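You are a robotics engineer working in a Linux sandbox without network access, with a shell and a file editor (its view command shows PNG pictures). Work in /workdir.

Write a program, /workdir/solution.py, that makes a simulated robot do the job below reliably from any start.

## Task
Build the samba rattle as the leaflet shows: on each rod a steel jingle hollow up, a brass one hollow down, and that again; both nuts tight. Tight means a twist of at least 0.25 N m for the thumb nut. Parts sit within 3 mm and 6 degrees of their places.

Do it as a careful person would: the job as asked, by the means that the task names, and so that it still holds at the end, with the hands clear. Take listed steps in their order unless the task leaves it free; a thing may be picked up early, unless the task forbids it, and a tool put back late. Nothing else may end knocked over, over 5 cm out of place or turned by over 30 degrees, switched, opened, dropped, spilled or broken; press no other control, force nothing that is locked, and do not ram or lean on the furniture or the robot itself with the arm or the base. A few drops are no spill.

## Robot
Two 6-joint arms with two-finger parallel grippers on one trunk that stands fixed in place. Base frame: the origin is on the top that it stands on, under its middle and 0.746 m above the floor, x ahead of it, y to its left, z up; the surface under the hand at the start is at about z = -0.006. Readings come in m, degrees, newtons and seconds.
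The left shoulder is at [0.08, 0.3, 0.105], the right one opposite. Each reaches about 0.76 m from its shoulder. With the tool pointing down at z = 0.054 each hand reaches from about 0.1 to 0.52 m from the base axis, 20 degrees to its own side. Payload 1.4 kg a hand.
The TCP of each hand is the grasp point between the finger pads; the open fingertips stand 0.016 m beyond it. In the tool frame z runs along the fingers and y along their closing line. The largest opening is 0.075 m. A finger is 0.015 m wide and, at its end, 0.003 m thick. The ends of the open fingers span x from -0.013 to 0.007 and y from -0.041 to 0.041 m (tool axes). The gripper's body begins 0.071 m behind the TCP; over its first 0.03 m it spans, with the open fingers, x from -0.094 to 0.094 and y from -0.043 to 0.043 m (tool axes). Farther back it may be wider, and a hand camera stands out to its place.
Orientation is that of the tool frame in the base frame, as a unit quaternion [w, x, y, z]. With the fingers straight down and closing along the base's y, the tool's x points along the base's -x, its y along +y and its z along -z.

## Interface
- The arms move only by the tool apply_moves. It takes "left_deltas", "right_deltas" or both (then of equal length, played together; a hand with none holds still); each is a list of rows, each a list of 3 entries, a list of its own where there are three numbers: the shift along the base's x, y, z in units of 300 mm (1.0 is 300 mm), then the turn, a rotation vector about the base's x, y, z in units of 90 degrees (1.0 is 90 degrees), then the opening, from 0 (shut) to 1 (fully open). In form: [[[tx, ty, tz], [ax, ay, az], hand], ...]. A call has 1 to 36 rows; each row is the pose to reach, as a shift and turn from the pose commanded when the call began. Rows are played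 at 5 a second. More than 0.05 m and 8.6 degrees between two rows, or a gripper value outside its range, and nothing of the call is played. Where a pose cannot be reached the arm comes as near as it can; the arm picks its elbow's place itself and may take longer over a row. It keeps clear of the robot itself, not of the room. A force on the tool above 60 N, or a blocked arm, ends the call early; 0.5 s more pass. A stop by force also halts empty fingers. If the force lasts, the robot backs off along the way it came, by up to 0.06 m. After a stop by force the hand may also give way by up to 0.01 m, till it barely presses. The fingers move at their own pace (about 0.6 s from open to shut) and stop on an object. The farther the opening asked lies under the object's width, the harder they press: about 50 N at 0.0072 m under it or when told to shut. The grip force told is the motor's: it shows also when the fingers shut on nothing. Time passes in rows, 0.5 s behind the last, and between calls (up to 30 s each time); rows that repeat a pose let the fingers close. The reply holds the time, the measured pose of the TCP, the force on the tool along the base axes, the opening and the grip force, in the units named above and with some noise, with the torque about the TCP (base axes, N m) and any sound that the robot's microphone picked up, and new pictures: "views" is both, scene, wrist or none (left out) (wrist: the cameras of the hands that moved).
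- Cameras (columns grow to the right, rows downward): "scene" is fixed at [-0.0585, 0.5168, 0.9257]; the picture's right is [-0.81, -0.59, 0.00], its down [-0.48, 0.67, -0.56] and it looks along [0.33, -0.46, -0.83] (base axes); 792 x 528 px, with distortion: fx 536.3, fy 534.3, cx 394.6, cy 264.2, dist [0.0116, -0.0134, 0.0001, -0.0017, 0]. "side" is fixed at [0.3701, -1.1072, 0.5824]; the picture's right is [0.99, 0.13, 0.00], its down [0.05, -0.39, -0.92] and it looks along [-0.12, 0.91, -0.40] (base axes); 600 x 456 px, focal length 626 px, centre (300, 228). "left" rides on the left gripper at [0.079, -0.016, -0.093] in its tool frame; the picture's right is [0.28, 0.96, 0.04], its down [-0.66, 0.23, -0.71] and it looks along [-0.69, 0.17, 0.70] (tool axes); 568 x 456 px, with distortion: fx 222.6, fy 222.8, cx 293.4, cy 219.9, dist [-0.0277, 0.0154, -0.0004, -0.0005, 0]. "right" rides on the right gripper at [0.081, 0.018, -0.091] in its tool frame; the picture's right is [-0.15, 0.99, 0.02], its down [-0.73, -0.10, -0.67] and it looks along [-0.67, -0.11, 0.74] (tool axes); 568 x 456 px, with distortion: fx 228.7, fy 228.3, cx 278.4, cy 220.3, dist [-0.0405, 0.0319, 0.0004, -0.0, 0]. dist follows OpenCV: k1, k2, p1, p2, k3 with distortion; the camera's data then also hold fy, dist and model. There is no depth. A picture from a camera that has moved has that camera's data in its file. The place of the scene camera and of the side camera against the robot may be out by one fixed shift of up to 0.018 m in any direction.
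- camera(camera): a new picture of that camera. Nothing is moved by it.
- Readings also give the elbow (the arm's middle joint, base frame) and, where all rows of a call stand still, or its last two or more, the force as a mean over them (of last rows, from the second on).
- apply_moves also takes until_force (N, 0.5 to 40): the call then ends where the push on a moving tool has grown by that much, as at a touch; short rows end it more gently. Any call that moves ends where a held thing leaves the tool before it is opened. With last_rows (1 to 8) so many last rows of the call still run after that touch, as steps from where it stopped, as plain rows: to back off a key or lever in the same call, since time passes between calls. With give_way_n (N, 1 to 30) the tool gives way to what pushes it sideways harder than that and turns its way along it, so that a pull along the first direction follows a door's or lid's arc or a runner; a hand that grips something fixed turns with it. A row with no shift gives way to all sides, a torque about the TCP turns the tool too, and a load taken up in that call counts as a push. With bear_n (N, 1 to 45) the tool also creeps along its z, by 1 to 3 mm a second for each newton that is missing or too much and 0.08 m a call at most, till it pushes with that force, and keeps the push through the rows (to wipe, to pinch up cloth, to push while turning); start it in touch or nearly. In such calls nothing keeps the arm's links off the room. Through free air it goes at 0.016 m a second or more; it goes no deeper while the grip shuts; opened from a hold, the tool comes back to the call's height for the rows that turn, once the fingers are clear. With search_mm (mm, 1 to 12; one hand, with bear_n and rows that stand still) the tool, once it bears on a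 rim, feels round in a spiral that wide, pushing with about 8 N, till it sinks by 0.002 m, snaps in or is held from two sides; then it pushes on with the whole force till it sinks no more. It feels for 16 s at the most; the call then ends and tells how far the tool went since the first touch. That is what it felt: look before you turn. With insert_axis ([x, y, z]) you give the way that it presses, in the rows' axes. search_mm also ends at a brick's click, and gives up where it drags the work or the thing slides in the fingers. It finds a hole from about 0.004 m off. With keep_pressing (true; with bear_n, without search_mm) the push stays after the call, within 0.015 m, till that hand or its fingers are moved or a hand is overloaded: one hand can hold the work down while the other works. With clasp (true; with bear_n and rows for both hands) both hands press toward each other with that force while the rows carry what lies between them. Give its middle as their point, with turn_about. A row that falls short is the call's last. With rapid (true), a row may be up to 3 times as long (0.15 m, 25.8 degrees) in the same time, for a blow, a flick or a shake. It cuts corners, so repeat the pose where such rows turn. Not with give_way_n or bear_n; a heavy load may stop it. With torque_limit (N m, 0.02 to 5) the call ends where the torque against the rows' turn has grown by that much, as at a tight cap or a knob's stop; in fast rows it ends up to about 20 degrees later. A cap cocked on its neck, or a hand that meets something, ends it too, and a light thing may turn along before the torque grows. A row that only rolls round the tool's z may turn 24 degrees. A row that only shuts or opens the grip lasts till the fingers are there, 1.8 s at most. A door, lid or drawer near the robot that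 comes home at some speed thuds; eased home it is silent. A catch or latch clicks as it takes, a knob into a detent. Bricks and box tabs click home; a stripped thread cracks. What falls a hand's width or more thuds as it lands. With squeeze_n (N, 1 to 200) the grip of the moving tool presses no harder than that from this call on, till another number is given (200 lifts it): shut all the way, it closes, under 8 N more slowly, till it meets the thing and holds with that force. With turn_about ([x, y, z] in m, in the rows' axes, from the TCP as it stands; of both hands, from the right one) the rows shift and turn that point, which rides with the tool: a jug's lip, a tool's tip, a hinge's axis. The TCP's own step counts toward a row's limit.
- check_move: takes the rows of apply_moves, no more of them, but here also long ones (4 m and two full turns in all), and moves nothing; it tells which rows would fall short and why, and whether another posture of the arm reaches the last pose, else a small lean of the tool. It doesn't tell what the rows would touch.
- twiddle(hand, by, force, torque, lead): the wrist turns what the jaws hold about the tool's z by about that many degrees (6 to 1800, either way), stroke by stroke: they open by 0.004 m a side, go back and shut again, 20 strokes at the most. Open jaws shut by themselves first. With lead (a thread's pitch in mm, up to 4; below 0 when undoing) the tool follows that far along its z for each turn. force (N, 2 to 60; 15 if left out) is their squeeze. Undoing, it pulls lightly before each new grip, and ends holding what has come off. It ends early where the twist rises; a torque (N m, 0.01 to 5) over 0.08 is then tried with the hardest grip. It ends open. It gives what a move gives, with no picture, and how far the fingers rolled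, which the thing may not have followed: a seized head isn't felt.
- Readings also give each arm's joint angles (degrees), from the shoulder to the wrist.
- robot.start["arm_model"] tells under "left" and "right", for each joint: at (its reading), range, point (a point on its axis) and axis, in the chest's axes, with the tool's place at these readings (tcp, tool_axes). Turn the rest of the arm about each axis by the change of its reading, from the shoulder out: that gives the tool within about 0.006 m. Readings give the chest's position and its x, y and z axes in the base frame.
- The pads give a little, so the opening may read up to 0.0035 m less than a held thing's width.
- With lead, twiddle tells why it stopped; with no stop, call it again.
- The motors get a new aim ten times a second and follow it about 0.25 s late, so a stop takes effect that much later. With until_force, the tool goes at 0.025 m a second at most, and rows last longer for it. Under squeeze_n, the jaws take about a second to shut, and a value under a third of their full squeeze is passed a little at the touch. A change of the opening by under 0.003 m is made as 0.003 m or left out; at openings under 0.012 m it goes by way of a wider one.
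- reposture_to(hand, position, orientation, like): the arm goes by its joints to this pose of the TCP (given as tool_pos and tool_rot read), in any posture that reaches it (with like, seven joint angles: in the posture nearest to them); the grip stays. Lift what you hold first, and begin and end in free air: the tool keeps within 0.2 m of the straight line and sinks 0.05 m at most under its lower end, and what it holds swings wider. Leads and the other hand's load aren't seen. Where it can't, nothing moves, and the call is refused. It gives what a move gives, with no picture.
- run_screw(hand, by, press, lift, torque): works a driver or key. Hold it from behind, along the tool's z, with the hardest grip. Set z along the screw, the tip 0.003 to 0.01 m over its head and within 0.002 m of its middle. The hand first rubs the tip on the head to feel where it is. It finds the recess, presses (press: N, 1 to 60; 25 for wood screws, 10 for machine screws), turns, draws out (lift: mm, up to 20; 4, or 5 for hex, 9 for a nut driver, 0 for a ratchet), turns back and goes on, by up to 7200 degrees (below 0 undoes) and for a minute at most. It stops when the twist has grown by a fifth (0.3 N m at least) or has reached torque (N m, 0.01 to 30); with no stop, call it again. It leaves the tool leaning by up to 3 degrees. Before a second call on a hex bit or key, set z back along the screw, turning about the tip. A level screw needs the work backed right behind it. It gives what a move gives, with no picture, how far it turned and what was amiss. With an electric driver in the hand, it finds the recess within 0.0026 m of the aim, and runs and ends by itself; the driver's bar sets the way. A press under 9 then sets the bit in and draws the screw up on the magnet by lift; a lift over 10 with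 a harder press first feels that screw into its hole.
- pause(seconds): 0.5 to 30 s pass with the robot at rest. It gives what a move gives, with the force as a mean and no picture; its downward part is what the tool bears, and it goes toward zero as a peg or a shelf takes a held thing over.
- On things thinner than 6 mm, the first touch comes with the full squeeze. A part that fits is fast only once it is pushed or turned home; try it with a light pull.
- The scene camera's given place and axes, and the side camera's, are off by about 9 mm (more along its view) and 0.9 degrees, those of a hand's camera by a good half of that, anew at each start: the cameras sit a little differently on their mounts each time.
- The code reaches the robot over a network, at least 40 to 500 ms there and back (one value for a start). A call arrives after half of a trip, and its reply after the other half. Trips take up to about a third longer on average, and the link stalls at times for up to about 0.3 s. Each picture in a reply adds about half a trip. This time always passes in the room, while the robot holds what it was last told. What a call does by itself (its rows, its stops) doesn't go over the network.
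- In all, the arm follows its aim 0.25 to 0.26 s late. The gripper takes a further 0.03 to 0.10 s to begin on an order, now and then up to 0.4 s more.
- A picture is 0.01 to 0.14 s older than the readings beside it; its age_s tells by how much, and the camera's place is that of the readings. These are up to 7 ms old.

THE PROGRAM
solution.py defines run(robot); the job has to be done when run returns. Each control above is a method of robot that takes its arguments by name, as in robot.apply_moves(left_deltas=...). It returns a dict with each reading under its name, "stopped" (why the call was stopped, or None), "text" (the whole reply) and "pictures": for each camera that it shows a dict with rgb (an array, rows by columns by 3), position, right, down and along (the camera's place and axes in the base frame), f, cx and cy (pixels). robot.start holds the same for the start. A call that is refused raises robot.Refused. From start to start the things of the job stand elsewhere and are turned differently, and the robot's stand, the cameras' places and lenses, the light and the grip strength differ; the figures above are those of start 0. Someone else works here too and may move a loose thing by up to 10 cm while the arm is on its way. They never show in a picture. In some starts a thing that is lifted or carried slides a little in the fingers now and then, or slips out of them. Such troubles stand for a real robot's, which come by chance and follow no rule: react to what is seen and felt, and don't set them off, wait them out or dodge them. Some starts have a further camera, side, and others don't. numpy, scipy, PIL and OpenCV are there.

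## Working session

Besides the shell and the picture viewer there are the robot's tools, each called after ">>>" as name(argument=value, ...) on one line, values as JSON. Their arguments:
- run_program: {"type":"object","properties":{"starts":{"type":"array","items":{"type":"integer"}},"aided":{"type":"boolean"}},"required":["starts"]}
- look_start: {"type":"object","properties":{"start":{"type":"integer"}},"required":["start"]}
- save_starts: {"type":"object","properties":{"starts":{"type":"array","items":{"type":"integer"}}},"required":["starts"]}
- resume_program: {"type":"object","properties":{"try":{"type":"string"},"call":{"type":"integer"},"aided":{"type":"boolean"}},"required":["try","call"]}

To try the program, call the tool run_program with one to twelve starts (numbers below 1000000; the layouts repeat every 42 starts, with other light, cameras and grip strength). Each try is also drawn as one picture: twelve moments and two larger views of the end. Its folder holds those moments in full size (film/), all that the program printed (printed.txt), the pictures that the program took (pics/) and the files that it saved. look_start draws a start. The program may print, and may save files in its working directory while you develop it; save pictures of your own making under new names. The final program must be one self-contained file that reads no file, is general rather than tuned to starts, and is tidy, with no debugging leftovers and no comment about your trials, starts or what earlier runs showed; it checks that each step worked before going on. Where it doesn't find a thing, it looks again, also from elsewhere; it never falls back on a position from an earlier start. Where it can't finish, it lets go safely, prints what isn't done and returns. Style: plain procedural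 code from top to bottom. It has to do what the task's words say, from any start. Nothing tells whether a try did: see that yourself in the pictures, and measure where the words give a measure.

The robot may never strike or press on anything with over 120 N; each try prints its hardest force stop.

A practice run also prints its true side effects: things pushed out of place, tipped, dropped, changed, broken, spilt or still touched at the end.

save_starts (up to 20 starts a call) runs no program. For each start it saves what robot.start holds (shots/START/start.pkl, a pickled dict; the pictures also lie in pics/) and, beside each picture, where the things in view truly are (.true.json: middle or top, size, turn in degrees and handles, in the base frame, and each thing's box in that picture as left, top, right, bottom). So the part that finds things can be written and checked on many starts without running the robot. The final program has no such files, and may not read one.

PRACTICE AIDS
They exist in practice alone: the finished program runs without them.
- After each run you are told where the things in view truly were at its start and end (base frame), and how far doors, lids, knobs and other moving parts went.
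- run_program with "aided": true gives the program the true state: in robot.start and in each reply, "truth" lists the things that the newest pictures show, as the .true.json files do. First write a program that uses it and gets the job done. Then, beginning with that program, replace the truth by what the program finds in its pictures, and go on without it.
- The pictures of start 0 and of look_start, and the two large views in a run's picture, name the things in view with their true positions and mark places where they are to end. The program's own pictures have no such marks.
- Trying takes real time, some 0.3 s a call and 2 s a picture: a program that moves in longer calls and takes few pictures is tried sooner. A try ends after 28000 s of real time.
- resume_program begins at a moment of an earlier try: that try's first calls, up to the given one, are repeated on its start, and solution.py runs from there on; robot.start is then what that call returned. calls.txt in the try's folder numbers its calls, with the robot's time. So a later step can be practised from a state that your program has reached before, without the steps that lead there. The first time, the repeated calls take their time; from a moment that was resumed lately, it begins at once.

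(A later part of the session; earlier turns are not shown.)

```bash
cd /workdir; cat src/10_base.py src/20_arm.py src/30_move.py src/40_camera.py
```

```text
"""Build the samba rattle: twelve jingles, two sleeves, the top rail and two thumb nuts.

Lengths are in metres and angles in radians. Poses are 4 x 4 matrices in the base frame,
shifted so that the table top is at z = 0.
"""
from itertools import combinations, product
from types import SimpleNamespace

import cv2
import numpy as np
from scipy.optimize import least_squares, linear_sum_assignment
from scipy.spatial.transform import Rotation

MM = 0.001
DEG = np.pi / 180
UP = np.array([0.0, 0.0, 1.0])


# ---------------------------------------------------------------- poses

def norm(vectors):
    return np.linalg.norm(vectors, axis=-1)


def unit(vectors):
    return vectors / np.maximum(norm(vectors), 1e-12)[..., None]


def rot(vector):
    return cv2.Rodrigues(np.array(vector, float))[0]


def pose(place=(0, 0, 0), axes=np.eye(3)):
    matrix = np.eye(4)
    matrix[:3, :3], matrix[:3, 3] = axes, place
    return matrix


def inverse(frame):
    return pose(-frame[:3, 3] @ frame[:3, :3], frame[:3, :3].T)


def carry(frame, points):
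    return np.asarray(points, float) @ frame[:3, :3].T + frame[:3, 3]


def turn_about(point, vector):
    turn = rot(vector)
    return pose(point - turn @ point, turn)


def nudged(frame, step):
    """The pose shifted by step[:3] and turned about its own origin by step[3:]."""
    return pose(frame[:3, 3] + step[:3], rot(step[3:]) @ frame[:3, :3])


def step_between(first, second):
    turn = Rotation.from_matrix(second[:3, :3] @ first[:3, :3].T).as_rotvec()
    return np.concatenate([second[:3, 3] - first[:3, 3], turn])


def raised(frame, height):
    return pose(UP * height) @ frame


def at_height(frame, height):
    return raised(frame, height - frame[2, 3])


def apart(first, second):
    """The level distance between two poses."""
    return norm(first[:2, 3] - second[:2, 3])


def heading(vector):
    return np.arctan2(vector[1], vector[0])


def wrapped(angle):
    return (angle + np.pi) % (2 * np.pi) - np.pi


def bearing_of(tool):
    """The level direction in which a hand and its camera face."""
    return heading(np.cross(tool[:3, 1], UP))


def lean(frame):
    """The angle between a pose's z axis and the vertical."""
    return np.arccos(np.clip(frame[2, 2], -1, 1))


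# ---------------------------------------------------------------- the arm's model

JOINTS = [0, 1, 3, 4, 5, 6]
FULL_OPENING = 75 * MM
HAND_CENTRE = np.array([-40, 0, -116]) * MM                    # of mass, in the tool frame
SAG = np.array([0, 1.2, 0, 1.6, 2.0, 0]) * DEG                 # per metre of the hand's lever
SLACK = np.array([0, 0.05, 0, 0.18, 0.14, 0.14]) * DEG         # gear play that gravity takes up
BACKLASH = np.array([0.16, 0.03, 0, 0.02, 0.06, 0.05]) * DEG   # gear play that motion takes up
FRICTION = np.array([0.25, 0.58, 0.58, 0.43, 0.47, 0.38]) * DEG  # a joint trails its aim by this
STIFFNESS = np.array([80, 80, 80, 12, 10, 8])                  # N m per radian

# An arm's errors: six joint offsets, then shift and turn of its base, then of its tool.
ERROR_MEAN = np.r_[0, 0.5 * DEG, 0.5 * DEG, np.zeros(7), -1 * DEG, 0, -0.7 * MM, 0, -1.2 * MM, 0, -0.24 * DEG, 0]
ERROR_SPREAD = np.r_[np.array([0.6, 0.6, 0.6, 4, 3, 3]) * DEG, np.full(3, 40 * MM),
                     np.array([0.3, 0.6, 0.01]) * DEG, np.full(3, 0.4 * MM), np.full(3, 0.2 * DEG)]


def read_pose(reply, side):
    w, x, y, z = reply[side + "_tool_rot"]
    return pose(reply[side + "_tool_pos"], Rotation.from_quat([x, y, z, w]).as_matrix())


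def make_arm(robot, side):
    model = robot.start["arm_model"][side]
    chest = pose(robot.start["chest position"], np.array(robot.start["chest axes"]).T)
    tool_axes = Rotation.from_matrix(np.array(model["tool_axes"]).T).as_matrix()
    arm = SimpleNamespace(
        robot=robot, side=side, mirror=1 if side == "left" else -1,
        zero=np.radians(model["at"])[JOINTS], limits=np.radians(model["range"])[JOINTS],
        points=carry(chest, model["point"])[JOINTS],
        axes=unit(np.array(model["axis"])[JOINTS] @ chest[:3, :3].T),
        tool=chest @ pose(model["tcp"], tool_axes),
        errors=ERROR_MEAN.copy(), play=np.zeros(6), drag=np.zeros(6), grip=FULL_OPENING,
        balance=np.float32(1), load=np.zeros((0, 4)))
    arm.joints = arm.zero
    take_readings(arm, robot.start)
    arm.aim = arm.joints
    picture = robot.start["pictures"][side]
    camera_axes = Rotation.from_matrix(np.array([picture["right"], picture["down"], picture["along"]]).T)
    arm.mount = inverse(read_pose(robot.start, side)) @ pose(picture["position"], camera_axes.as_matrix())
    return arm


def chain(arm, joints):
    """The tool's pose and the joints' axes and places for a flawless arm."""
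    link, axes, points = np.eye(4), [], []
    for axis, point, angle in zip(arm.axes, arm.points, joints - arm.zero):
        axes.append(link[:3, :3] @ axis)
        points.append(carry(link, point))
        link = link @ turn_about(point, axis * angle)
    return link @ arm.tool, np.array(axes), np.array(points)


def jacobian(arm, joints, point=(0, 0, 0)):
    """How a point of the tool shifts and how the tool turns with each joint."""
    tool, axes, points = chain(arm, joints)
    return np.vstack([np.cross(axes, carry(tool, point) - points).T, axes.T])


def true_pose(arm, joints, errors=None):
    """Where the tool really is at these joint readings."""
    errors = arm.errors if errors is None else errors
    tool, axes, points = chain(arm, joints)
    reach = carry(tool, HAND_CENTRE) - points
    lever = reach[:, 0] * axes[:, 1] - reach[:, 1] * axes[:, 0]
    bent = joints + errors[:6] + SAG * lever + SLACK * np.tanh(lever / 0.01)
    return nudged(np.eye(4), errors[6:12]) @ chain(arm, bent)[0] @ nudged(np.eye(4), errors[12:])


def tool_now(arm):
    return true_pose(arm, arm.joints + arm.play)


def joints_for(arm, goal, seed=None, margin=0.7 * DEG):
    """The joint readings that put the tool at the goal, or None if it is out of reach."""
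    if seed is None:
        bearing = heading(carry(goal, HAND_CENTRE) - arm.points[0])
        roll = heading(rot(-UP * bearing) @ np.cross(goal[:3, 1], UP))
        seed = np.array([-arm.mirror * bearing, 0.3, 1.5, 1.1, np.pi / 2, arm.mirror * roll])
    joints = seed
    for _ in range(20):
        miss = step_between(true_pose(arm, joints), goal)
        if norm(miss) < 2e-5:
            inside = (joints > arm.limits[:, 0] + margin) & (joints < arm.limits[:, 1] - margin)
            return joints if inside.all() else None
        change = np.linalg.lstsq(jacobian(arm, joints), miss, rcond=1e-3)[0]
        joints = joints + change * min(1, 0.5 / np.abs(change).max())
    return None


def take_readings(arm, reply):
    """Merge the joint angles and the tool pose of a reply, which are rounded differently."""
    joints = np.radians(reply[arm.side + "_joint angles"])[JOINTS]
    weight = np.repeat([1 / (0.1 * MM), 1 / (0.06 * DEG)], 3)
    slope = jacobian(arm, joints) * weight[:, None]
    miss = step_between(chain(arm, joints)[0], read_pose(reply, arm.side)) * weight
    joints = joints + np.linalg.solve(slope.T @ slope + np.eye(6) / (0.04 * DEG) ** 2, slope.T @ miss)
    arm.play = np.clip(arm.play - (joints - arm.joints), -BACKLASH, BACKLASH)
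    arm.joints = joints
    arm.opening = reply[arm.side + "_opening"]
    arm.reply = reply


# ---------------------------------------------------------------- moving

def rows_for(arm, path):
    start = chain(arm, arm.aim)[0]
    steps = [step_between(start, chain(arm, joints)[0]) for joints in path]
    return [[(step[:3] / 0.3).tolist(), (step[3:] / (np.pi / 2)).tolist(), float(arm.grip / FULL_OPENING)]
            for step in steps]


def filled_in(arm, waypoints, stride):
    """A joint path from the present aim through the waypoints, in steps that fit a row."""
    path = [arm.aim]
    for goal in waypoints:
        start = path[-1]
        speeds = np.array([jacobian(arm, joints) @ (goal - start) for joints in np.linspace(start, goal, 3)])
        count = int(max(norm(speeds[:, :3]).max() / stride, norm(speeds[:, 3:]).max() / (8 * DEG))) + 1
        path.extend(np.linspace(start, goal, count + 1)[1:])
    return path[1:]


def follow(arm, waypoints, stride=35 * MM, press=None, **options):
    """Send the arm's aim through these joint angles. False if it was stopped or fell short.

    In touch with something, the tool presses down with so many newtons. In free air, where the
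    joints come to rest tells what else drags on them, and the next aims allow for that.
    """
    aims = [joints + arm.drag - (press or 0) * jacobian(arm, joints)[2] / STIFFNESS for joints in waypoints]
    aims = np.clip(aims, arm.limits[:, 0] + 0.4 * DEG, arm.limits[:, 1] - 0.4 * DEG)
    path = filled_in(arm, aims, stride) + [aims[-1]]
    for part in np.array_split(path, (len(path) + 19) // 20):
        reply = arm.robot.apply_moves(**{arm.side + "_deltas": rows_for(arm, part)}, **options)
        take_readings(arm, reply)
        take_readings(arm.other, reply)
        if reply["stopped"] or "out of reach" in reply["text"]:
            arm.aim, arm.other.aim = arm.joints, arm.other.joints
            return False
        arm.aim = part[-1]
    if press is None:
        lag = arm.aim - arm.joints
        arm.drag = np.clip(0.9 * arm.drag, lag - FRICTION, lag + FRICTION).clip(-0.9 * DEG, 0.9 * DEG)
    return True


def lead(change):
    """How far the aim must run ahead for the joints to make this change against their friction."""
    return FRICTION * np.clip(change / (0.15 * DEG), -1, 1)


def straight(arm, goal, stride=12 * MM, **options):
    """Move the tool along a straight line, as far as that is within reach."""
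    start, path = tool_now(arm), [arm.joints]
    step = step_between(start, goal)
    count = int(max(norm(step[:3]) / (15 * MM), norm(step[3:]) / (7 * DEG))) + 1
    for share in np.linspace(0, 1, count + 1)[1:]:
        joints = joints_for(arm, nudged(start, step * share), path[-1], margin=0)
        if joints is None:
            break
        path.append(joints)
    leads = [lead((b - a) * count) for a, b in zip(path, path[1:])] or [0]
    aims = [joints + ahead for joints, ahead in zip(path, leads[:1] + leads)]
    return follow(arm, aims, stride, **options) and len(path) > count


def nudge(arm, change, **options):
    """Change some joints a little, while friction keeps the others still."""
    return follow(arm, [arm.joints + change + FRICTION * np.sign(change)], 4 * MM, **options)


def sink(arm, point, distance):
    """Lower a point of the tool by the shoulder alone, which keeps it best on its line."""
    return nudge(arm, -distance / jacobian(arm, arm.joints, point)[2, 1] * np.eye(6)[1], press=0)


def bring(arm, point, target, tolerance):
    """Bring a point of the tool over a target, and about to its height."""
    axes = tool_now(arm)[:3, :3]
    for _ in range(8):
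        miss = target - carry(tool_now(arm), point)
        if norm(miss[:2]) < tolerance and abs(miss[2]) < 1.5 * MM:
            return True
        if norm(miss[:2]) > 2.5 * MM or abs(miss[2]) > 10 * MM:
            straight(arm, pose(target - axes @ point, axes))
        else:
            levers = jacobian(arm, arm.joints, point)[:3] * [0, 1, 0, 1, 1, 0]
            change = np.linalg.pinv(levers) @ miss
            needed = np.abs(change) * norm(levers.T) > [0, MM, 0, 0.6 * tolerance, 0.6 * tolerance, 0]
            before = arm.joints  # dev
            nudge(arm, change * needed)
            note("nudge", change * needed / DEG, (arm.joints - before) / DEG, arm.drag / DEG)  # dev
    return False


def set_grip(arm, opening):
    arm.grip = float(np.clip(opening, 0, FULL_OPENING))
    follow(arm, [arm.joints] * 3, press=0)


def holding(arm):
    return arm.opening > arm.grip + 2 * MM


def require(condition, trouble):
    if not condition:
        raise RuntimeError(trouble)


# ---------------------------------------------------------------- the hand cameras

# The fingers' outlines as a hand's camera sees them, with y measured outward from the pad.
FINGERS = MM * np.array([
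    [[-44.22, 0.39, -35.82], [-29.65, 0.48, -15.04], [-16.87, 0.06, 1.17], [-4.13, 0.07, 15.4], [7.35, 0.07, 15.25],
     [7.15, 2.66, 14.03], [7.39, 6.83, -11.09], [7.57, 7.54, -13.96], [8.41, 21.19, -49.31]],
    [[-37.38, 0.8, -25.74], [-26.84, 0.51, -9.09], [-17.51, -0.1, 1.18], [-4.59, -0.06, 15.93], [7.2, 0, 15.73],
     [6.29, 2.86, 14.77], [6.13, 7.45, -10.61], [6.32, 8.22, -13.28], [6.04, 23.13, -48.56]]])
FINGER_ROOT = MM * np.array([[12, 27, -66], [20, 27, -75], [20, 0, -75], [-60, 0, -62]])
PALM = MM * np.array([[-60, 70, -62], [-60, -70, -62], [10, -70, -140], [10, 70, -140]])


def finger_outline(arm, opening, side, root=False):
    points = FINGERS[0 if side == arm.mirror else 1]
    points = np.vstack([points, FINGER_ROOT]) if root else points
    return ((points + [0, opening / 2, 0]) * [1, side, 1])[::side]


def pixels(view, points):
    """Where points of the room lie in a picture."""
    local = carry(inverse(view.camera), points)
    x, y = np.moveaxis(local[..., :2] / np.maximum(local[..., 2:], MM), -1, 0)
    k1, k2, p1, p2 = view.distortion[:4]
    r2 = np.minimum(x * x + y * y, 4)
    scale = 1 + k1 * r2 + k2 * r2 * r2 + 2 * np.clip(p1 * y + p2 * x, -0.1, 0.1)
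    bent = np.stack([x * scale + p2 * r2, y * scale + p1 * r2], axis=-1)
    return np.clip(bent * np.diag(view.lens)[:2] + view.lens[:2, 2], -20000, 20000)


def sample(image, places, how=cv2.INTER_LINEAR):
    return cv2.remap(image, places.astype(np.float32), None, how)


def hand_mask(view, holding=False):
    """1 where the hand hides nothing. A held part is hidden by the camera's own side's finger at most."""
    mask = np.ones(view.image.shape[:2], np.uint8)
    shapes = [finger_outline(view.arm, view.opening, side, root=True) for side in (1, -1)
              if not holding or side * view.arm.mount[1, 3] > view.opening / 2]
    for shape in shapes + [PALM]:
        cv2.fillPoly(mask, [pixels(view, carry(view.tool, shape)).round().astype(np.int32)], 0)
    return cv2.erode(mask, np.ones((7, 7), np.uint8), borderValue=0)


def place_view(view):
    view.tool = true_pose(view.arm, view.joints)
    view.camera = view.tool @ view.arm.mount


def make_view(arm, picture):
    view = SimpleNamespace(
        arm=arm, joints=arm.joints + arm.play, opening=arm.opening, likeness={},
        image=picture["rgb"].astype(np.float32) * arm.balance,
        lens=np.array([[picture["f"], 0, picture["cx"]], [0, picture.get("fy", picture["f"]), picture["cy"]],
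                       [0, 0, 1]]),
        distortion=np.array(picture.get("dist", np.zeros(5)), float))
    place_view(view)
    view.mask = hand_mask(view)
    return view


def look(arm):
    return make_view(arm, arm.robot.camera(camera=arm.side)["pictures"][arm.side])


def beads(view, line):
    """Points along a line of corners, a few pixels apart, with their pixels and the normals there."""
    lengths = norm(np.diff(unit(line - view.camera[:3, 3]), axis=0)) * view.lens[0, 0]
    at = np.interp(np.arange(1, lengths.sum(), 3), np.r_[0, np.cumsum(lengths)], np.arange(len(line)))
    way = np.diff(line, axis=0)[at.astype(int)]
    points = line[at.astype(int)] + way * (at % 1)[:, None]
    places = pixels(view, points)
    along = unit(pixels(view, points + 0.1 * MM * unit(way)) - places)
    return points, places, along[:, ::-1] * [1, -1]


def edge_offsets(image, places, normals, reach):
    """How far along each normal the nearest clear edge lies, and how strong it is.

    In an image of one channel, only edges that fall along the normal count.
    """
    steps = np.arange(-reach - 1, reach + 1.01, 0.5)
    line = places[:, None] + steps[:, None] * normals[:, None]
    aside = normals[:, None, ::-1] * [0.8, -0.8]
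    profile = sum(sample(image, line + k * aside, cv2.INTER_CUBIC) for k in (-1, 0, 1)) / 3
    slope = (profile[:, :-3] + profile[:, 1:-2] - profile[:, 2:-1] - profile[:, 3:]) / 2
    slope = norm(slope) if slope.ndim == 3 else slope
    steps = steps[2:-3] + 0.25
    before, here, after = slope[:, :-2], slope[:, 1:-1], slope[:, 2:]
    peaks = here * (here >= before) * (here >= after)
    best = np.arange(len(places)), np.argmax(peaks * np.exp(-0.5 * (steps / reach) ** 2), axis=1)
    bend = np.minimum(before[best] - 2 * here[best] + after[best], -1e-9)
    return steps[best[1]] + 0.25 * np.clip((before[best] - after[best]) / bend, -1, 1), peaks[best]


def edge_slopes(view, points, normals, about):
    """How far outline points move along their normals as their body shifts, and turns about a point."""
    places = pixels(view, points)
    slopes = np.stack([((pixels(view, points + 1e-6 * axis) - places) * normals).sum(axis=1) / 1e-6
                       for axis in np.eye(3)], axis=1)
    return np.hstack([slopes, np.cross(points - about, slopes)])


def edge_weights(offsets, reach):
    return 2 / np.hypot(1, offsets / (0.2 * reach))


def best_step(terms, straying, spread):
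    """The least-squares step for rows of weighted slopes and misses, with a pull back to the expected."""
    slopes = terms[:, :-1] * spread
    return spread * np.linalg.solve(slopes.T @ slopes + np.eye(len(spread)),
                                    slopes.T @ terms[:, -1] - straying / spread)


def find_mount(arm, views):
    """Find how the camera sits on the hand and what its colour cast is, from the dark grey fingers."""
    view = SimpleNamespace(**vars(views[0]))
    view.camera = arm.mount
    image = np.mean([other.image for other in views], axis=0)
    outlines = [finger_outline(arm, view.opening, side) for side in (1, -1)]
    points, _, normals = map(np.vstack, zip(*[beads(view, line) for line in outlines]))
    shade = cv2.GaussianBlur(np.log(image.mean(axis=2) + 5), (0, 0), 1.5)
    shifts = MM * np.array(list(product(np.arange(-18, 18.1, 1.2), repeat=3)))
    places = pixels(view, points[::3] - shifts[:, None])
    contrast = sample(shade, places + 2 * normals[::3]) - sample(shade, places - 2 * normals[::3])
    view.camera = pose(shifts[np.clip(contrast, -0.15, 0.3).sum(axis=1).argmax()]) @ arm.mount
    for reach in (5, 4, 3, 2, 2, 2):
        points, places, normals = map(np.vstack, zip(*[beads(view, line) for line in outlines]))
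        offsets, strength = edge_offsets(-image.mean(axis=2), places, normals, reach)
        inside = np.all((places > 8) & (places < np.array(shade.shape[::-1]) - 8), axis=1)
        weights = edge_weights(offsets, reach) * (strength > 3) * inside
        terms = np.c_[-edge_slopes(view, points, normals, view.camera[:3, 3]), offsets] * weights[:, None]
        view.camera = nudged(view.camera, best_step(terms, step_between(arm.mount, view.camera),
                                                    np.repeat([5 * MM, 0.4 * DEG], 3)))
    grey = np.median(sample(image, (places - 5 * normals)[None, inside])[0], axis=0)
    arm.mount, arm.balance = view.camera, grey.mean() / grey
    for view in views:
        view.image = view.image * arm.balance
        place_view(view)
        view.mask = hand_mask(view)
    arm.dbg = np.median(np.abs(offsets))  # dev
```

```bash
cd /workdir; cat src/42_parts.py src/45_rough.py src/47_fine.py src/48_table.py src/50_find.py
```

```text
# ---------------------------------------------------------------- the parts

def ring(radius, *heights, x=0, count=36):
    angles = np.arange(count) * 2 * np.pi / count
    return MM * np.array([[x + radius * np.cos(a), radius * np.sin(a), z] for z in heights for a in angles])


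def corners(xs, ys, zs):
    return MM * np.array(list(product(xs, ys, zs)))


RODS, POSTS = (-56, 0, 56), (-106, 106)    # in mm along the frame
JINGLES = ("steel", "brass")
COUNT = {"steel": 6, "brass": 6, "sleeve": 2, "rail": 1, "nut": 2}

# A part is drawn from convex pieces, each in its colour or as a mere mark. Earlier pieces hide later ones.
SHAPES = {
    "frame": [("mark", ring(2.89, 72, 87.3, x=x)) for x in POSTS]
    + [("frame", corners([x], (-15, 15), [17.3])) for x in (-124.7, 124.7)]
    + [("frame", corners((-150, 150), (-17.55, 17.55), (0, 16.9)))],
    "rail": [("mark", ring(3.5 if x in POSTS else 2.85, 5, x=x)) for x in RODS + POSTS]
    + [("rail", corners((-125.1, 125.1), (-16.14, 16.14), (-4.8, 5)))],
    "steel": [("mark", ring(2.75, -4.2)), ("steel", np.vstack([ring(21.88, -0.5, 0.5), ring(6, -5)]))],
    "brass": [("mark", ring(2.7, 4.3)), ("brass", np.vstack([ring(21.75, -0.5, 0.5), ring(6, 5)]))],
    "sleeve": [("mark", ring(3.3, 22.3)), ("sleeve", ring(8.73, -22.5, 22.3))],
    "nut": [("mark", ring(3.1, 5.55)), ("nut", ring(12.95, -5.55, 5.55, count=12))]}
STORED_AT = {"frame": 0, "rail": 19 * MM, "steel": 24.75 * MM, "brass": 17.6 * MM, "sleeve": 22.5 * MM, "nut": 10 * MM}


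def likeness(view, kind):
    """How much each pixel looks like this kind of part."""
    if kind not in view.likeness:
        red, green, blue = np.moveaxis(np.log(cv2.GaussianBlur(view.image, (0, 0), 0.7) + 3), -1, 0)
        bright = np.maximum(np.maximum(red, green), blue)
        red, blue = red - green, blue - green
        if kind == "frame":
            like = np.clip((np.minimum(-red, -1.8 * blue) - 0.1) / 0.4, 0, 1)
        elif kind in ("rail", "brass"):
            like = np.clip((np.minimum(red, 0) - blue - 0.4) / 0.45, 0, 1)
        elif kind == "sleeve":
            like = np.clip((blue - 0.5 * red - 0.2) / 0.5, 0, 1)
        elif kind == "steel":
            like = np.clip(1.2 - np.hypot(1.5 * red + 0.04, blue) / 0.3, 0, 1) * np.clip((bright - 3.7) / 0.5, 0, 1)
        else:
            like = -2 * np.maximum(bright, 3.0) - 3 * np.clip(np.abs(red), 0, 0.2)
        view.likeness[kind] = like.astype(np.float32)
    return view.likeness[kind]


def assembly(built):
    """The shape of the frame with these parts on it. Of a stack of jingles, only the top one shows."""
    stacks = {round(part.place[0, 3] / MM): part for part in built if part.kind in JINGLES}
    pieces = SHAPES["frame"] + [(colour, carry(part.place, piece)) for part in built for colour, piece in SHAPES[part.kind]
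                                if part.kind not in JINGLES or any(part is top for top in stacks.values())]
    for x in RODS:
        foot = stacks[x].place[2, 3] / MM + 5 * (stacks[x].kind == "brass") if x in stacks else 18
        pieces.append(("mark", ring(2, foot, 71.5, x=x, count=12)))
    return sorted(pieces, key=lambda piece: -piece[1][:, 2].max())


def silhouettes(view, shape, place):
    """For each piece that shows: its colour, and points, pixels and outward normals along its outline."""
    found, mask = [], view.mask.copy()
    for colour, piece in shape:
        rays = unit(carry(inverse(view.camera) @ place, piece))
        middle = rays.mean(axis=0)
        if middle[2] > 0.1:
            flat = rays[:, :2] / (rays @ middle)[:, None]
            order = cv2.convexHull(flat.astype(np.float32), returnPoints=False)[:, 0]
            points, places, normals = beads(view, carry(place, piece[np.r_[order, order[0]]]))
            spots = np.clip(places.round(), 0, np.array(mask.shape[::-1]) - 1).astype(np.int32)
            x, y, z = carry(inverse(view.tool), points).T
            in_pad = (np.abs(y) > view.opening / 2 - MM) & (x < 9 * MM) & (z < 18 * MM) & (z - x < 23 * MM)
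            on_handle = np.abs(carry(inverse(place), points)[:, 0]) > 125.5 * MM
            ahead = carry(inverse(view.camera), points)[:, 2] > 10 * MM
            shown = (mask[spots[:, 1], spots[:, 0]] > 0) & ahead & ~in_pad & ~on_handle
            if shown.any():
                found.append((colour, points[shown], places[shown], normals[shown]))
                cv2.polylines(cv2.fillPoly(mask, [spots], 0), [spots], True, 0, 5)
    return found


def edge_terms(view, shape, place, reach):
    """Weighted slopes and misses of a shape's edges in a view, and which points of its outline fit."""
    terms, fitting = [np.zeros((0, 7))], [np.zeros(0, bool)]
    for colour, points, places, normals in silhouettes(view, shape, place):
        if colour != "mark" or reach <= 3:
            image = view.image if reach <= 3 else 60 * likeness(view, colour)
            offsets, strength = edge_offsets(image, places, normals, reach)
            clear = strength > (4 if colour == "nut" else 8)
            if colour != "mark":
                inner, outer = sample(likeness(view, colour), places + (offsets + [[-2], [2]])[..., None] * normals)
                fitting.append(clear & (inner - outer > 0.2) & (np.abs(offsets) < 1))
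                clear = clear * np.where(inner - outer > 0.2, 1, 0.7 * (colour in ("steel", "nut") and reach <= 3))
            weights = edge_weights(offsets, reach) * clear
            terms.append(np.c_[edge_slopes(view, points, normals, place[:3, 3]), offsets] * weights[:, None])
    return np.vstack(terms), np.concatenate(fitting)


def fitted(views, shape, guess, spread):
    """The pose that fits a shape's edges best, and the share of its outline that is borne out.

    The spread tells how far off the guess may be, along and about the shape's own axes.
    """
    place, axes = guess, np.kron(np.eye(2), guess[:3, :3])
    for reach in (3, 3, 3, 2, 2, 2, 2):
        terms, fitting = map(np.concatenate, zip(*[edge_terms(view, shape, place, reach) for view in views]))
        terms[:, :6] = terms[:, :6] @ axes
        place = nudged(place, axes @ best_step(terms, step_between(guess, place) @ axes, spread))
    return place, fitting.sum() / (len(fitting) + 4)


def leeway(across, up, tilt, turn):
    return np.array([across * MM, across * MM, up * MM, tilt * DEG, tilt * DEG, turn * DEG])


def searched(views, shape, guesses, shifts):
    """Of the guessed poses and their shifts, the one whose outlines lie best on edges in the pictures."""
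    results = []
    for guess in guesses:
        score, count = np.zeros(len(shifts)), 4
        for view in views:
            for colour, points, _, normals in silhouettes(view, shape, guess):
                every = len(points) // 80 + 1
                places = pixels(view, points[::every] + shifts[:, None])
                inner, outer = places - 1.7 * normals[::every], places + 1.7 * normals[::every]
                ratio = (sample(view.image, inner) + 10) / (sample(view.image, outer) + 10)
                evidence = norm(np.log(ratio)).clip(0, 0.5) * 0.6
                if colour != "mark":
                    like = likeness(view, colour)
                    evidence += (sample(like, inner) - sample(like, outer)).clip(-0.3, 0.5)
                score += (evidence * sample(view.mask, places)).sum(axis=1)
                count += places.shape[1]
        score = score / count - 0.5 * norm(shifts)
        results.append((score.max(), pose(shifts[score.argmax()]) @ guess))
    return max(results, key=lambda result: result[0])[1]


def level_shifts(most, step=2):
    return corners(np.arange(-most, most + 0.1, step), np.arange(-most, most + 0.1, step), [0])


# ---------------------------------------------------------------- the table from above

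CELL = 2 * MM
MAP = np.stack(np.meshgrid(np.arange(-0.2, 0.9, CELL), np.arange(-0.9, 1.0, CELL), [0.0]), axis=-1)[:, :, 0]


def from_above(view, height, *images):
    """Images of a view, as they fall on the cells of the map at this height."""
    places = pixels(view, MAP + UP * height)
    return [sample(image, places) for image in images]


def rough_calibration(arm, views):
    """Find the joints' offsets from marks that show in several pictures."""
    sift = cv2.SIFT_create(contrastThreshold=0.012)
    seen = []
    for view in views:
        grey, mask = from_above(view, 10 * MM, view.image.mean(axis=2).clip(0, 255).astype(np.uint8), view.mask)
        spots = sift.detect(grey, cv2.erode(mask, np.ones((9, 9), np.uint8)))
        spots = {spot.pt: cv2.KeyPoint(*spot.pt, spot.size, 0, 0, spot.octave) for spot in spots if spot.size < 8}
        spots, looks = sift.compute(grey, list(spots.values()))
        points = np.array([(*spot.pt, 0) for spot in spots]).reshape(-1, 3) * CELL + MAP[0, 0] + UP * 10 * MM
        seen.append((points, looks, unit(carry(inverse(view.camera), points))))
    pairs = []
    for (i, (points, looks, rays)), (j, (others, other_looks, other_rays)) in combinations(enumerate(seen), 2):
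        if min(len(points), len(others)) > 2:
            for best, second in cv2.BFMatcher().knnMatch(looks, other_looks, 2):
                a, b = best.queryIdx, best.trainIdx
                if best.distance < min(200, 0.8 * second.distance) and norm(points[a] - others[b]) < 70 * MM:
                    pairs.append((i, j, rays[a], other_rays[b]))
    first, second, first_rays, second_rays = map(np.array, zip(*pairs))

    def misses(change):
        errors = ERROR_MEAN + np.r_[change, np.zeros(12)] * ERROR_SPREAD
        cameras = np.array([true_pose(arm, view.joints, errors) @ arm.mount for view in views])
        a = np.einsum("nij,nj->ni", cameras[first, :3, :3], first_rays)
        b = np.einsum("nij,nj->ni", cameras[second, :3, :3], second_rays)
        base = cameras[second, :3, 3] - cameras[first, :3, 3]
        across_a, across_b = np.cross(base, a), np.cross(base, b)
        apart = 250 * (across_a * b).sum(axis=1) / (np.hypot(norm(across_a), norm(across_b)) + 1e-9)
        return np.r_[np.sign(apart) * np.sqrt(np.log1p((apart / slack) ** 2)) * 0.5, change]

    change = np.zeros(6)
    for slack in (8, 3, 1):
        change = least_squares(misses, change).x
    arm.errors = ERROR_MEAN + np.r_[change, np.zeros(12)] * ERROR_SPREAD
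    start = views[0].joints
    arm.errors[6:9] = chain(arm, start)[0][:3, 3] + UP * 5 * MM - true_pose(arm, start)[:3, 3]
    for view in views:
        place_view(view)
    arm.dbg = len(first), np.percentile(np.abs(misses(change)) * 2, [25, 50, 75])  # dev


def blended(views, height, image_of):
    """One map from many views, each cell mostly from the views nearest to it."""
    total, weights = 0, 1e-9
    for view in views:
        image, mask = from_above(view, height, image_of(view), view.mask)
        weight = mask / norm(MAP - view.camera[:3, 3]) ** 6
        total, weights = total + image * weight, weights + weight
    return np.where(weights > 1e-9, total / weights, np.nan).astype(np.float32)


def candidates(views, kind, region=True, lift=0):
    """Likely poses for parts of a kind, the likeliest first: where the map has their colour and shape."""
    if kind in ("frame", "rail"):
        rim = np.vstack([corners(np.linspace(-118, 118, 10), (-17, 17), [0]), corners((-125, 125), (-8, 0, 8), [0])])
        outward = np.where(np.abs(rim) >= [125 * MM, 17 * MM, 1], np.sign(rim), 0)
        turns = np.arange(0, 180, 2) * DEG
    else:
        rim = ring(SHAPES[kind][-1][1][0, 0] / MM, 0, count=16)
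        outward, turns = unit(rim), [0]
    level = blended(views, max(STORED_AT[kind], 12 * MM) + lift, lambda view: likeness(view, kind))
    plain = np.nan_to_num(level, nan=np.nanmedian(level))
    cells = np.flatnonzero((cv2.morphologyEx(plain, cv2.MORPH_GRADIENT, np.ones((25, 25))) > 0.3) & region)
    scores, headings = np.zeros(level.size), np.zeros(level.size)
    for turn in turns:
        inner, outer = [np.round((rim + side * outward) @ rot(-UP * turn) / CELL).astype(int) @ [1, level.shape[1], 0]
                        for side in (-5 * MM, 7 * MM)]
        score = np.mean([np.nan_to_num(level.take(cells + a, mode="clip") - level.take(cells + b, mode="clip"),
                                       nan=0.1).clip(-0.5, 0.5) for a, b in zip(inner, outer)], axis=0) * 2
        better = score > scores[cells]
        scores[cells[better]], headings[cells[better]] = score[better], turn
    scores = cv2.GaussianBlur(scores.reshape(level.shape), (0, 0), 0.8).ravel()
    places, found = MAP.reshape(-1, 3), []
    while scores.max() > 0.4 and len(found) < 12:
        best = scores.argmax()
        found.append(pose(places[best] + UP * STORED_AT[kind], rot(UP * headings[best])))
        found[-1][3, 0] = scores[best] * 1e-12  # dev
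        scores[norm(places - places[best]) < max(1.5 * norm(rim).max(), 20 * MM)] = 0
    return found


def fine_calibration(arms, views):
    """Fit the arms' errors, together with the places of the larger parts, to those parts' edges."""
    kinds, guesses = zip(*[(kind, place) for kind, count in (("frame", 1), ("rail", 1), ("steel", 6), ("brass", 6))
                           for place in candidates(views, kind)[:count]])
    places, expected = list(guesses), [arm.errors for arm in arms]
    spread = np.concatenate([ERROR_SPREAD] * 2 + [
        leeway(10, 0.1, 0.05, 3) if kind == "frame" else leeway(10, 0.5, 1, 3) for kind in kinds])
    for reach in (12, 9, 6, 4, 3, 3, 2, 2):
        rows = []
        for view in views:
            arm, column = view.arm, 18 * (view.arm is arms[1])
            twists = np.array([step_between(view.tool, true_pose(arm, view.joints, arm.errors + 1e-6 * one)) / 1e-6
                               for one in np.eye(18)])
            for index, (kind, place) in enumerate(zip(kinds, places)):
                if norm(place[:3, 3] - view.camera[:3, 3]) < 0.48:
                    terms = edge_terms(view, SHAPES[kind], place, reach)[0] * 0.4
                    shifts = twists[:, :3] + np.cross(twists[:, 3:], place[:3, 3] - view.tool[:3, 3])
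                    row = np.zeros((len(terms), len(spread) + 1))
                    row[:, column:column + 18] = -terms[:, :6] @ np.c_[shifts, twists[:, 3:]].T
                    row[:, 36 + 6 * index:42 + 6 * index], row[:, -1] = terms[:, :6], terms[:, 6]
                    rows.append(row)
        straying = [arm.errors - errors for arm, errors in zip(arms, expected)] + list(map(step_between, guesses, places))
        step = best_step(np.vstack(rows), np.concatenate(straying), spread)
        for arm, change in zip(arms, step[:36].reshape(2, 18)):
            arm.errors = arm.errors + change
        places = list(map(nudged, places, step[36:].reshape(-1, 6)))
        for view in views:
            place_view(view)
    arms[0].dbg = kinds, guesses, places, np.vstack(rows)[:, -1]  # dev


def table_map(views, middle):
    """For each cell of the map, how far it lies inside the open table, clear of walls and leaflet."""
    red, green, blue = [blended(views, 0, lambda view: np.log(view.image[..., channel] + 3)) for channel in range(3)]
    tint = cv2.GaussianBlur(np.nan_to_num(np.dstack([red - green + 0.02, 0.5 * (blue - green)])), (0, 0), 1)
    usual = np.median(tint[norm(MAP - middle) < 0.25], axis=0)
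    wooden = (tint[..., 0] > 0.1) & (tint[..., 1] < -0.08)
    plain = (tint @ usual > 0.55 * usual @ usual) & (unit(tint) @ unit(usual) > 0.85) | wooden
    plain = cv2.morphologyEx(plain.astype(np.uint8), cv2.MORPH_OPEN, np.ones((3, 3), np.uint8))
    outline = max(cv2.findContours(plain, cv2.RETR_EXTERNAL, cv2.CHAIN_APPROX_SIMPLE)[0], key=cv2.contourArea)
    inside = cv2.morphologyEx(cv2.fillPoly(np.zeros_like(plain), [outline], 1), cv2.MORPH_CLOSE,
                              cv2.getStructuringElement(cv2.MORPH_ELLIPSE, (25, 25)))
    global DBG; DBG = plain, np.exp(np.dstack([blue, green, red]))  # dev
    return CELL * (cv2.distanceTransform(inside, cv2.DIST_L2, 5) - cv2.distanceTransform(1 - inside, cv2.DIST_L2, 5))


# ---------------------------------------------------------------- finding things

SURVEY = DEG * np.array([
    [0, 0, 88, 85, 90, 0], [-20, -12, 104, 76, 90, 20], [-20, -10, 98, 85, 80, 110], [45, -5, 92, 85, 80, 95],
    [45, 12, 78, 84, 100, 30], [55, -12, 100, 78, 90, -5], [70, 0, 88, 85, 80, -50], [55, 0, 88, 85, 105, -110],
    [15, 0, 88, 85, 105, -115], [-10, -5, 92, 85, 78, -85], [25, 5, 80, 82, 90, -25], [0, 5, 82, 85, 100, 50],
    [0, -24, 110, 85, 90, 0]])
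FOLDED = DEG * np.array([-20, -12, 100, 85, 90, 0])


def best_views(views, place, count=5):
    """The nearest views that show this place."""
    around = carry(pose(place[:3, 3]), ring(16, 0, count=6))[None]
    showing = [view for view in views if sample(view.mask, pixels(view, around)).all()]
    return sorted(showing, key=lambda view: norm(view.camera[:3, 3] - place[:3, 3]))[:count]


def inside_table(shop, points):
    return sample(shop.table, ((np.atleast_2d(points) - MAP[0, 0])[None, :, :2] / CELL).clip(0, [540, 940]))[0]


def resting_poses(kind, place):
    poses = [place]
    if kind in ("sleeve", "nut"):
        poses.append(raised(place, 8 * MM))
    if kind == "sleeve":
        poses += [at_height(place, 8.7 * MM) @ pose(axes=rot(UP * turn * DEG) @ rot([0, np.pi / 2, 0]))
                  for turn in range(0, 180, 15)]
    return poses


def play_of(kind, place):
    """How far a resting part may be from where it is guessed."""
    if lean(place) > 45 * DEG:
        return np.array([1.5 * MM, 3 * MM, 3 * MM, 8 * DEG, 0.5 * DEG, 0.1 * DEG])
    return leeway(3, 1.5, 2 if kind in ("steel", "brass") else 0.2, 15 if kind == "nut" else 2)


def find(shop, views, kind, count):
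    """The poses of up to so many loose parts of a kind."""
    found, pins = [], [shop.frame @ pose([x * MM, 0, 0]) for x in RODS + POSTS]
    for place in candidates(views, kind, shop.table > -25 * MM):
        near = best_views(views, place, 8 if kind == "rail" else 5)
        if near and all(apart(place, other) > 18 * MM for _, other in found):
            guess = searched(near, SHAPES[kind], resting_poses(kind, place), level_shifts(24 if kind == "sleeve" else 6))
            place, support = fitted(near, SHAPES[kind], guess, play_of(kind, guess))
            note("find", kind, place[:3, 3] / MM, round(lean(place) / DEG), round(support, 2))  # dev
            if support > 0.4 and all(apart(place, pin) > 8 * MM for pin in pins):
                found.append((support - 0.2 * sum(apart(place, other) < 8 * MM for other in shop.empty), place))
    places = []
    for _, place in sorted(found, key=lambda item: -item[0]):
        if all(apart(place, other) > 16 * MM for other in places):
            places.append(place)
    return places[:count]


def find_frame(shop, views, guesses, along, across):
    """Find the frame within so many mm of one of the guesses, and give its pose as these views have it."""
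    shape, best = assembly(shop.built), (None, 0.25)
    shifts = corners(np.arange(-along, along + 1, 2), np.arange(-across, across + 1), [0])
    for guess in guesses:
        near = best_views(views, guess, 8) or views
        guess = searched(near, shape, [guess], shifts @ guess[:3, :3].T)
        best = max(best, fitted(near, shape, guess, leeway(2, 1.2, 0.25, 1)), key=lambda fit: fit[1])
    place = best[0]
    require(place is not None, "the frame is not where it was")
    note("frame", step_between(shop.frame, place) * SHOW, round(best[1], 2))  # dev
    sketch(views[-1], (list(shop.built), place))  # dev
    shop.frame = pose(place[:3, 3] * [1, 1, 0], rot(UP * heading(place[:3, 0])))
    return place


def seek_frame(shop, views):
    """Find the frame where it was or, from many views, anywhere: by its bar or by the rail on top of it."""
    places = [shop.frame] if shop.built else []
    if len(views) > 1:
        places += candidates(views, "frame")[:2]
        if any(part.kind == "rail" for part in shop.built):
            places += candidates(views, "rail", lift=50 * MM)[:2]
    turned = [place @ pose(axes=rot(UP * np.pi * (place[:3, 0] @ shop.frame[:3, 0] < 0))) for place in places]
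    return find_frame(shop, views, [at_height(place, 0) for place in turned], 20, 8)


def take_stock(shop, views):
    """Find the frame and all the parts that are still to go on it."""
    seek_frame(shop, views)
    missing = {kind: count - sum(part.kind == kind for part in shop.built) for kind, count in COUNT.items()}
    shop.loose = [SimpleNamespace(kind=kind, place=place)
                  for kind, count in missing.items() if count for place in find(shop, views, kind, count)]


def sweep(arm):
    """Pictures of the table all round one arm."""
    views = []
    for joints in SURVEY:
        follow(arm, [joints])
        views.append(look(arm))
    follow(arm, [FOLDED])
    return views


def survey(robot):
    """Look over the table with both hands, learn the arms' errors and find all the parts."""
    arms = [make_arm(robot, side) for side in ("left", "right")]
    arms[0].other, arms[1].other = arms[1], arms[0]
    views = [make_view(arm, robot.start["pictures"][arm.side]) for arm in arms]
    follow(arms[1], [SURVEY[0], FOLDED])
    for arm in arms:
        views += sweep(arm)
        own = [view for view in views if view.arm is arm]
        find_mount(arm, own)
        rough_calibration(arm, own)
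    fine_calibration(arms, views)
    shop = SimpleNamespace(robot=robot, arms=arms, frame=pose(axes=rot(UP * np.pi / 2)), built=[], empty=[], failed=[],
                           table=table_map(views, candidates(views, "rail")[0][:3, 3]))
    take_stock(shop, views)
    for arm in arms:
        arm.rest = parking(shop, arm)
    return shop
```

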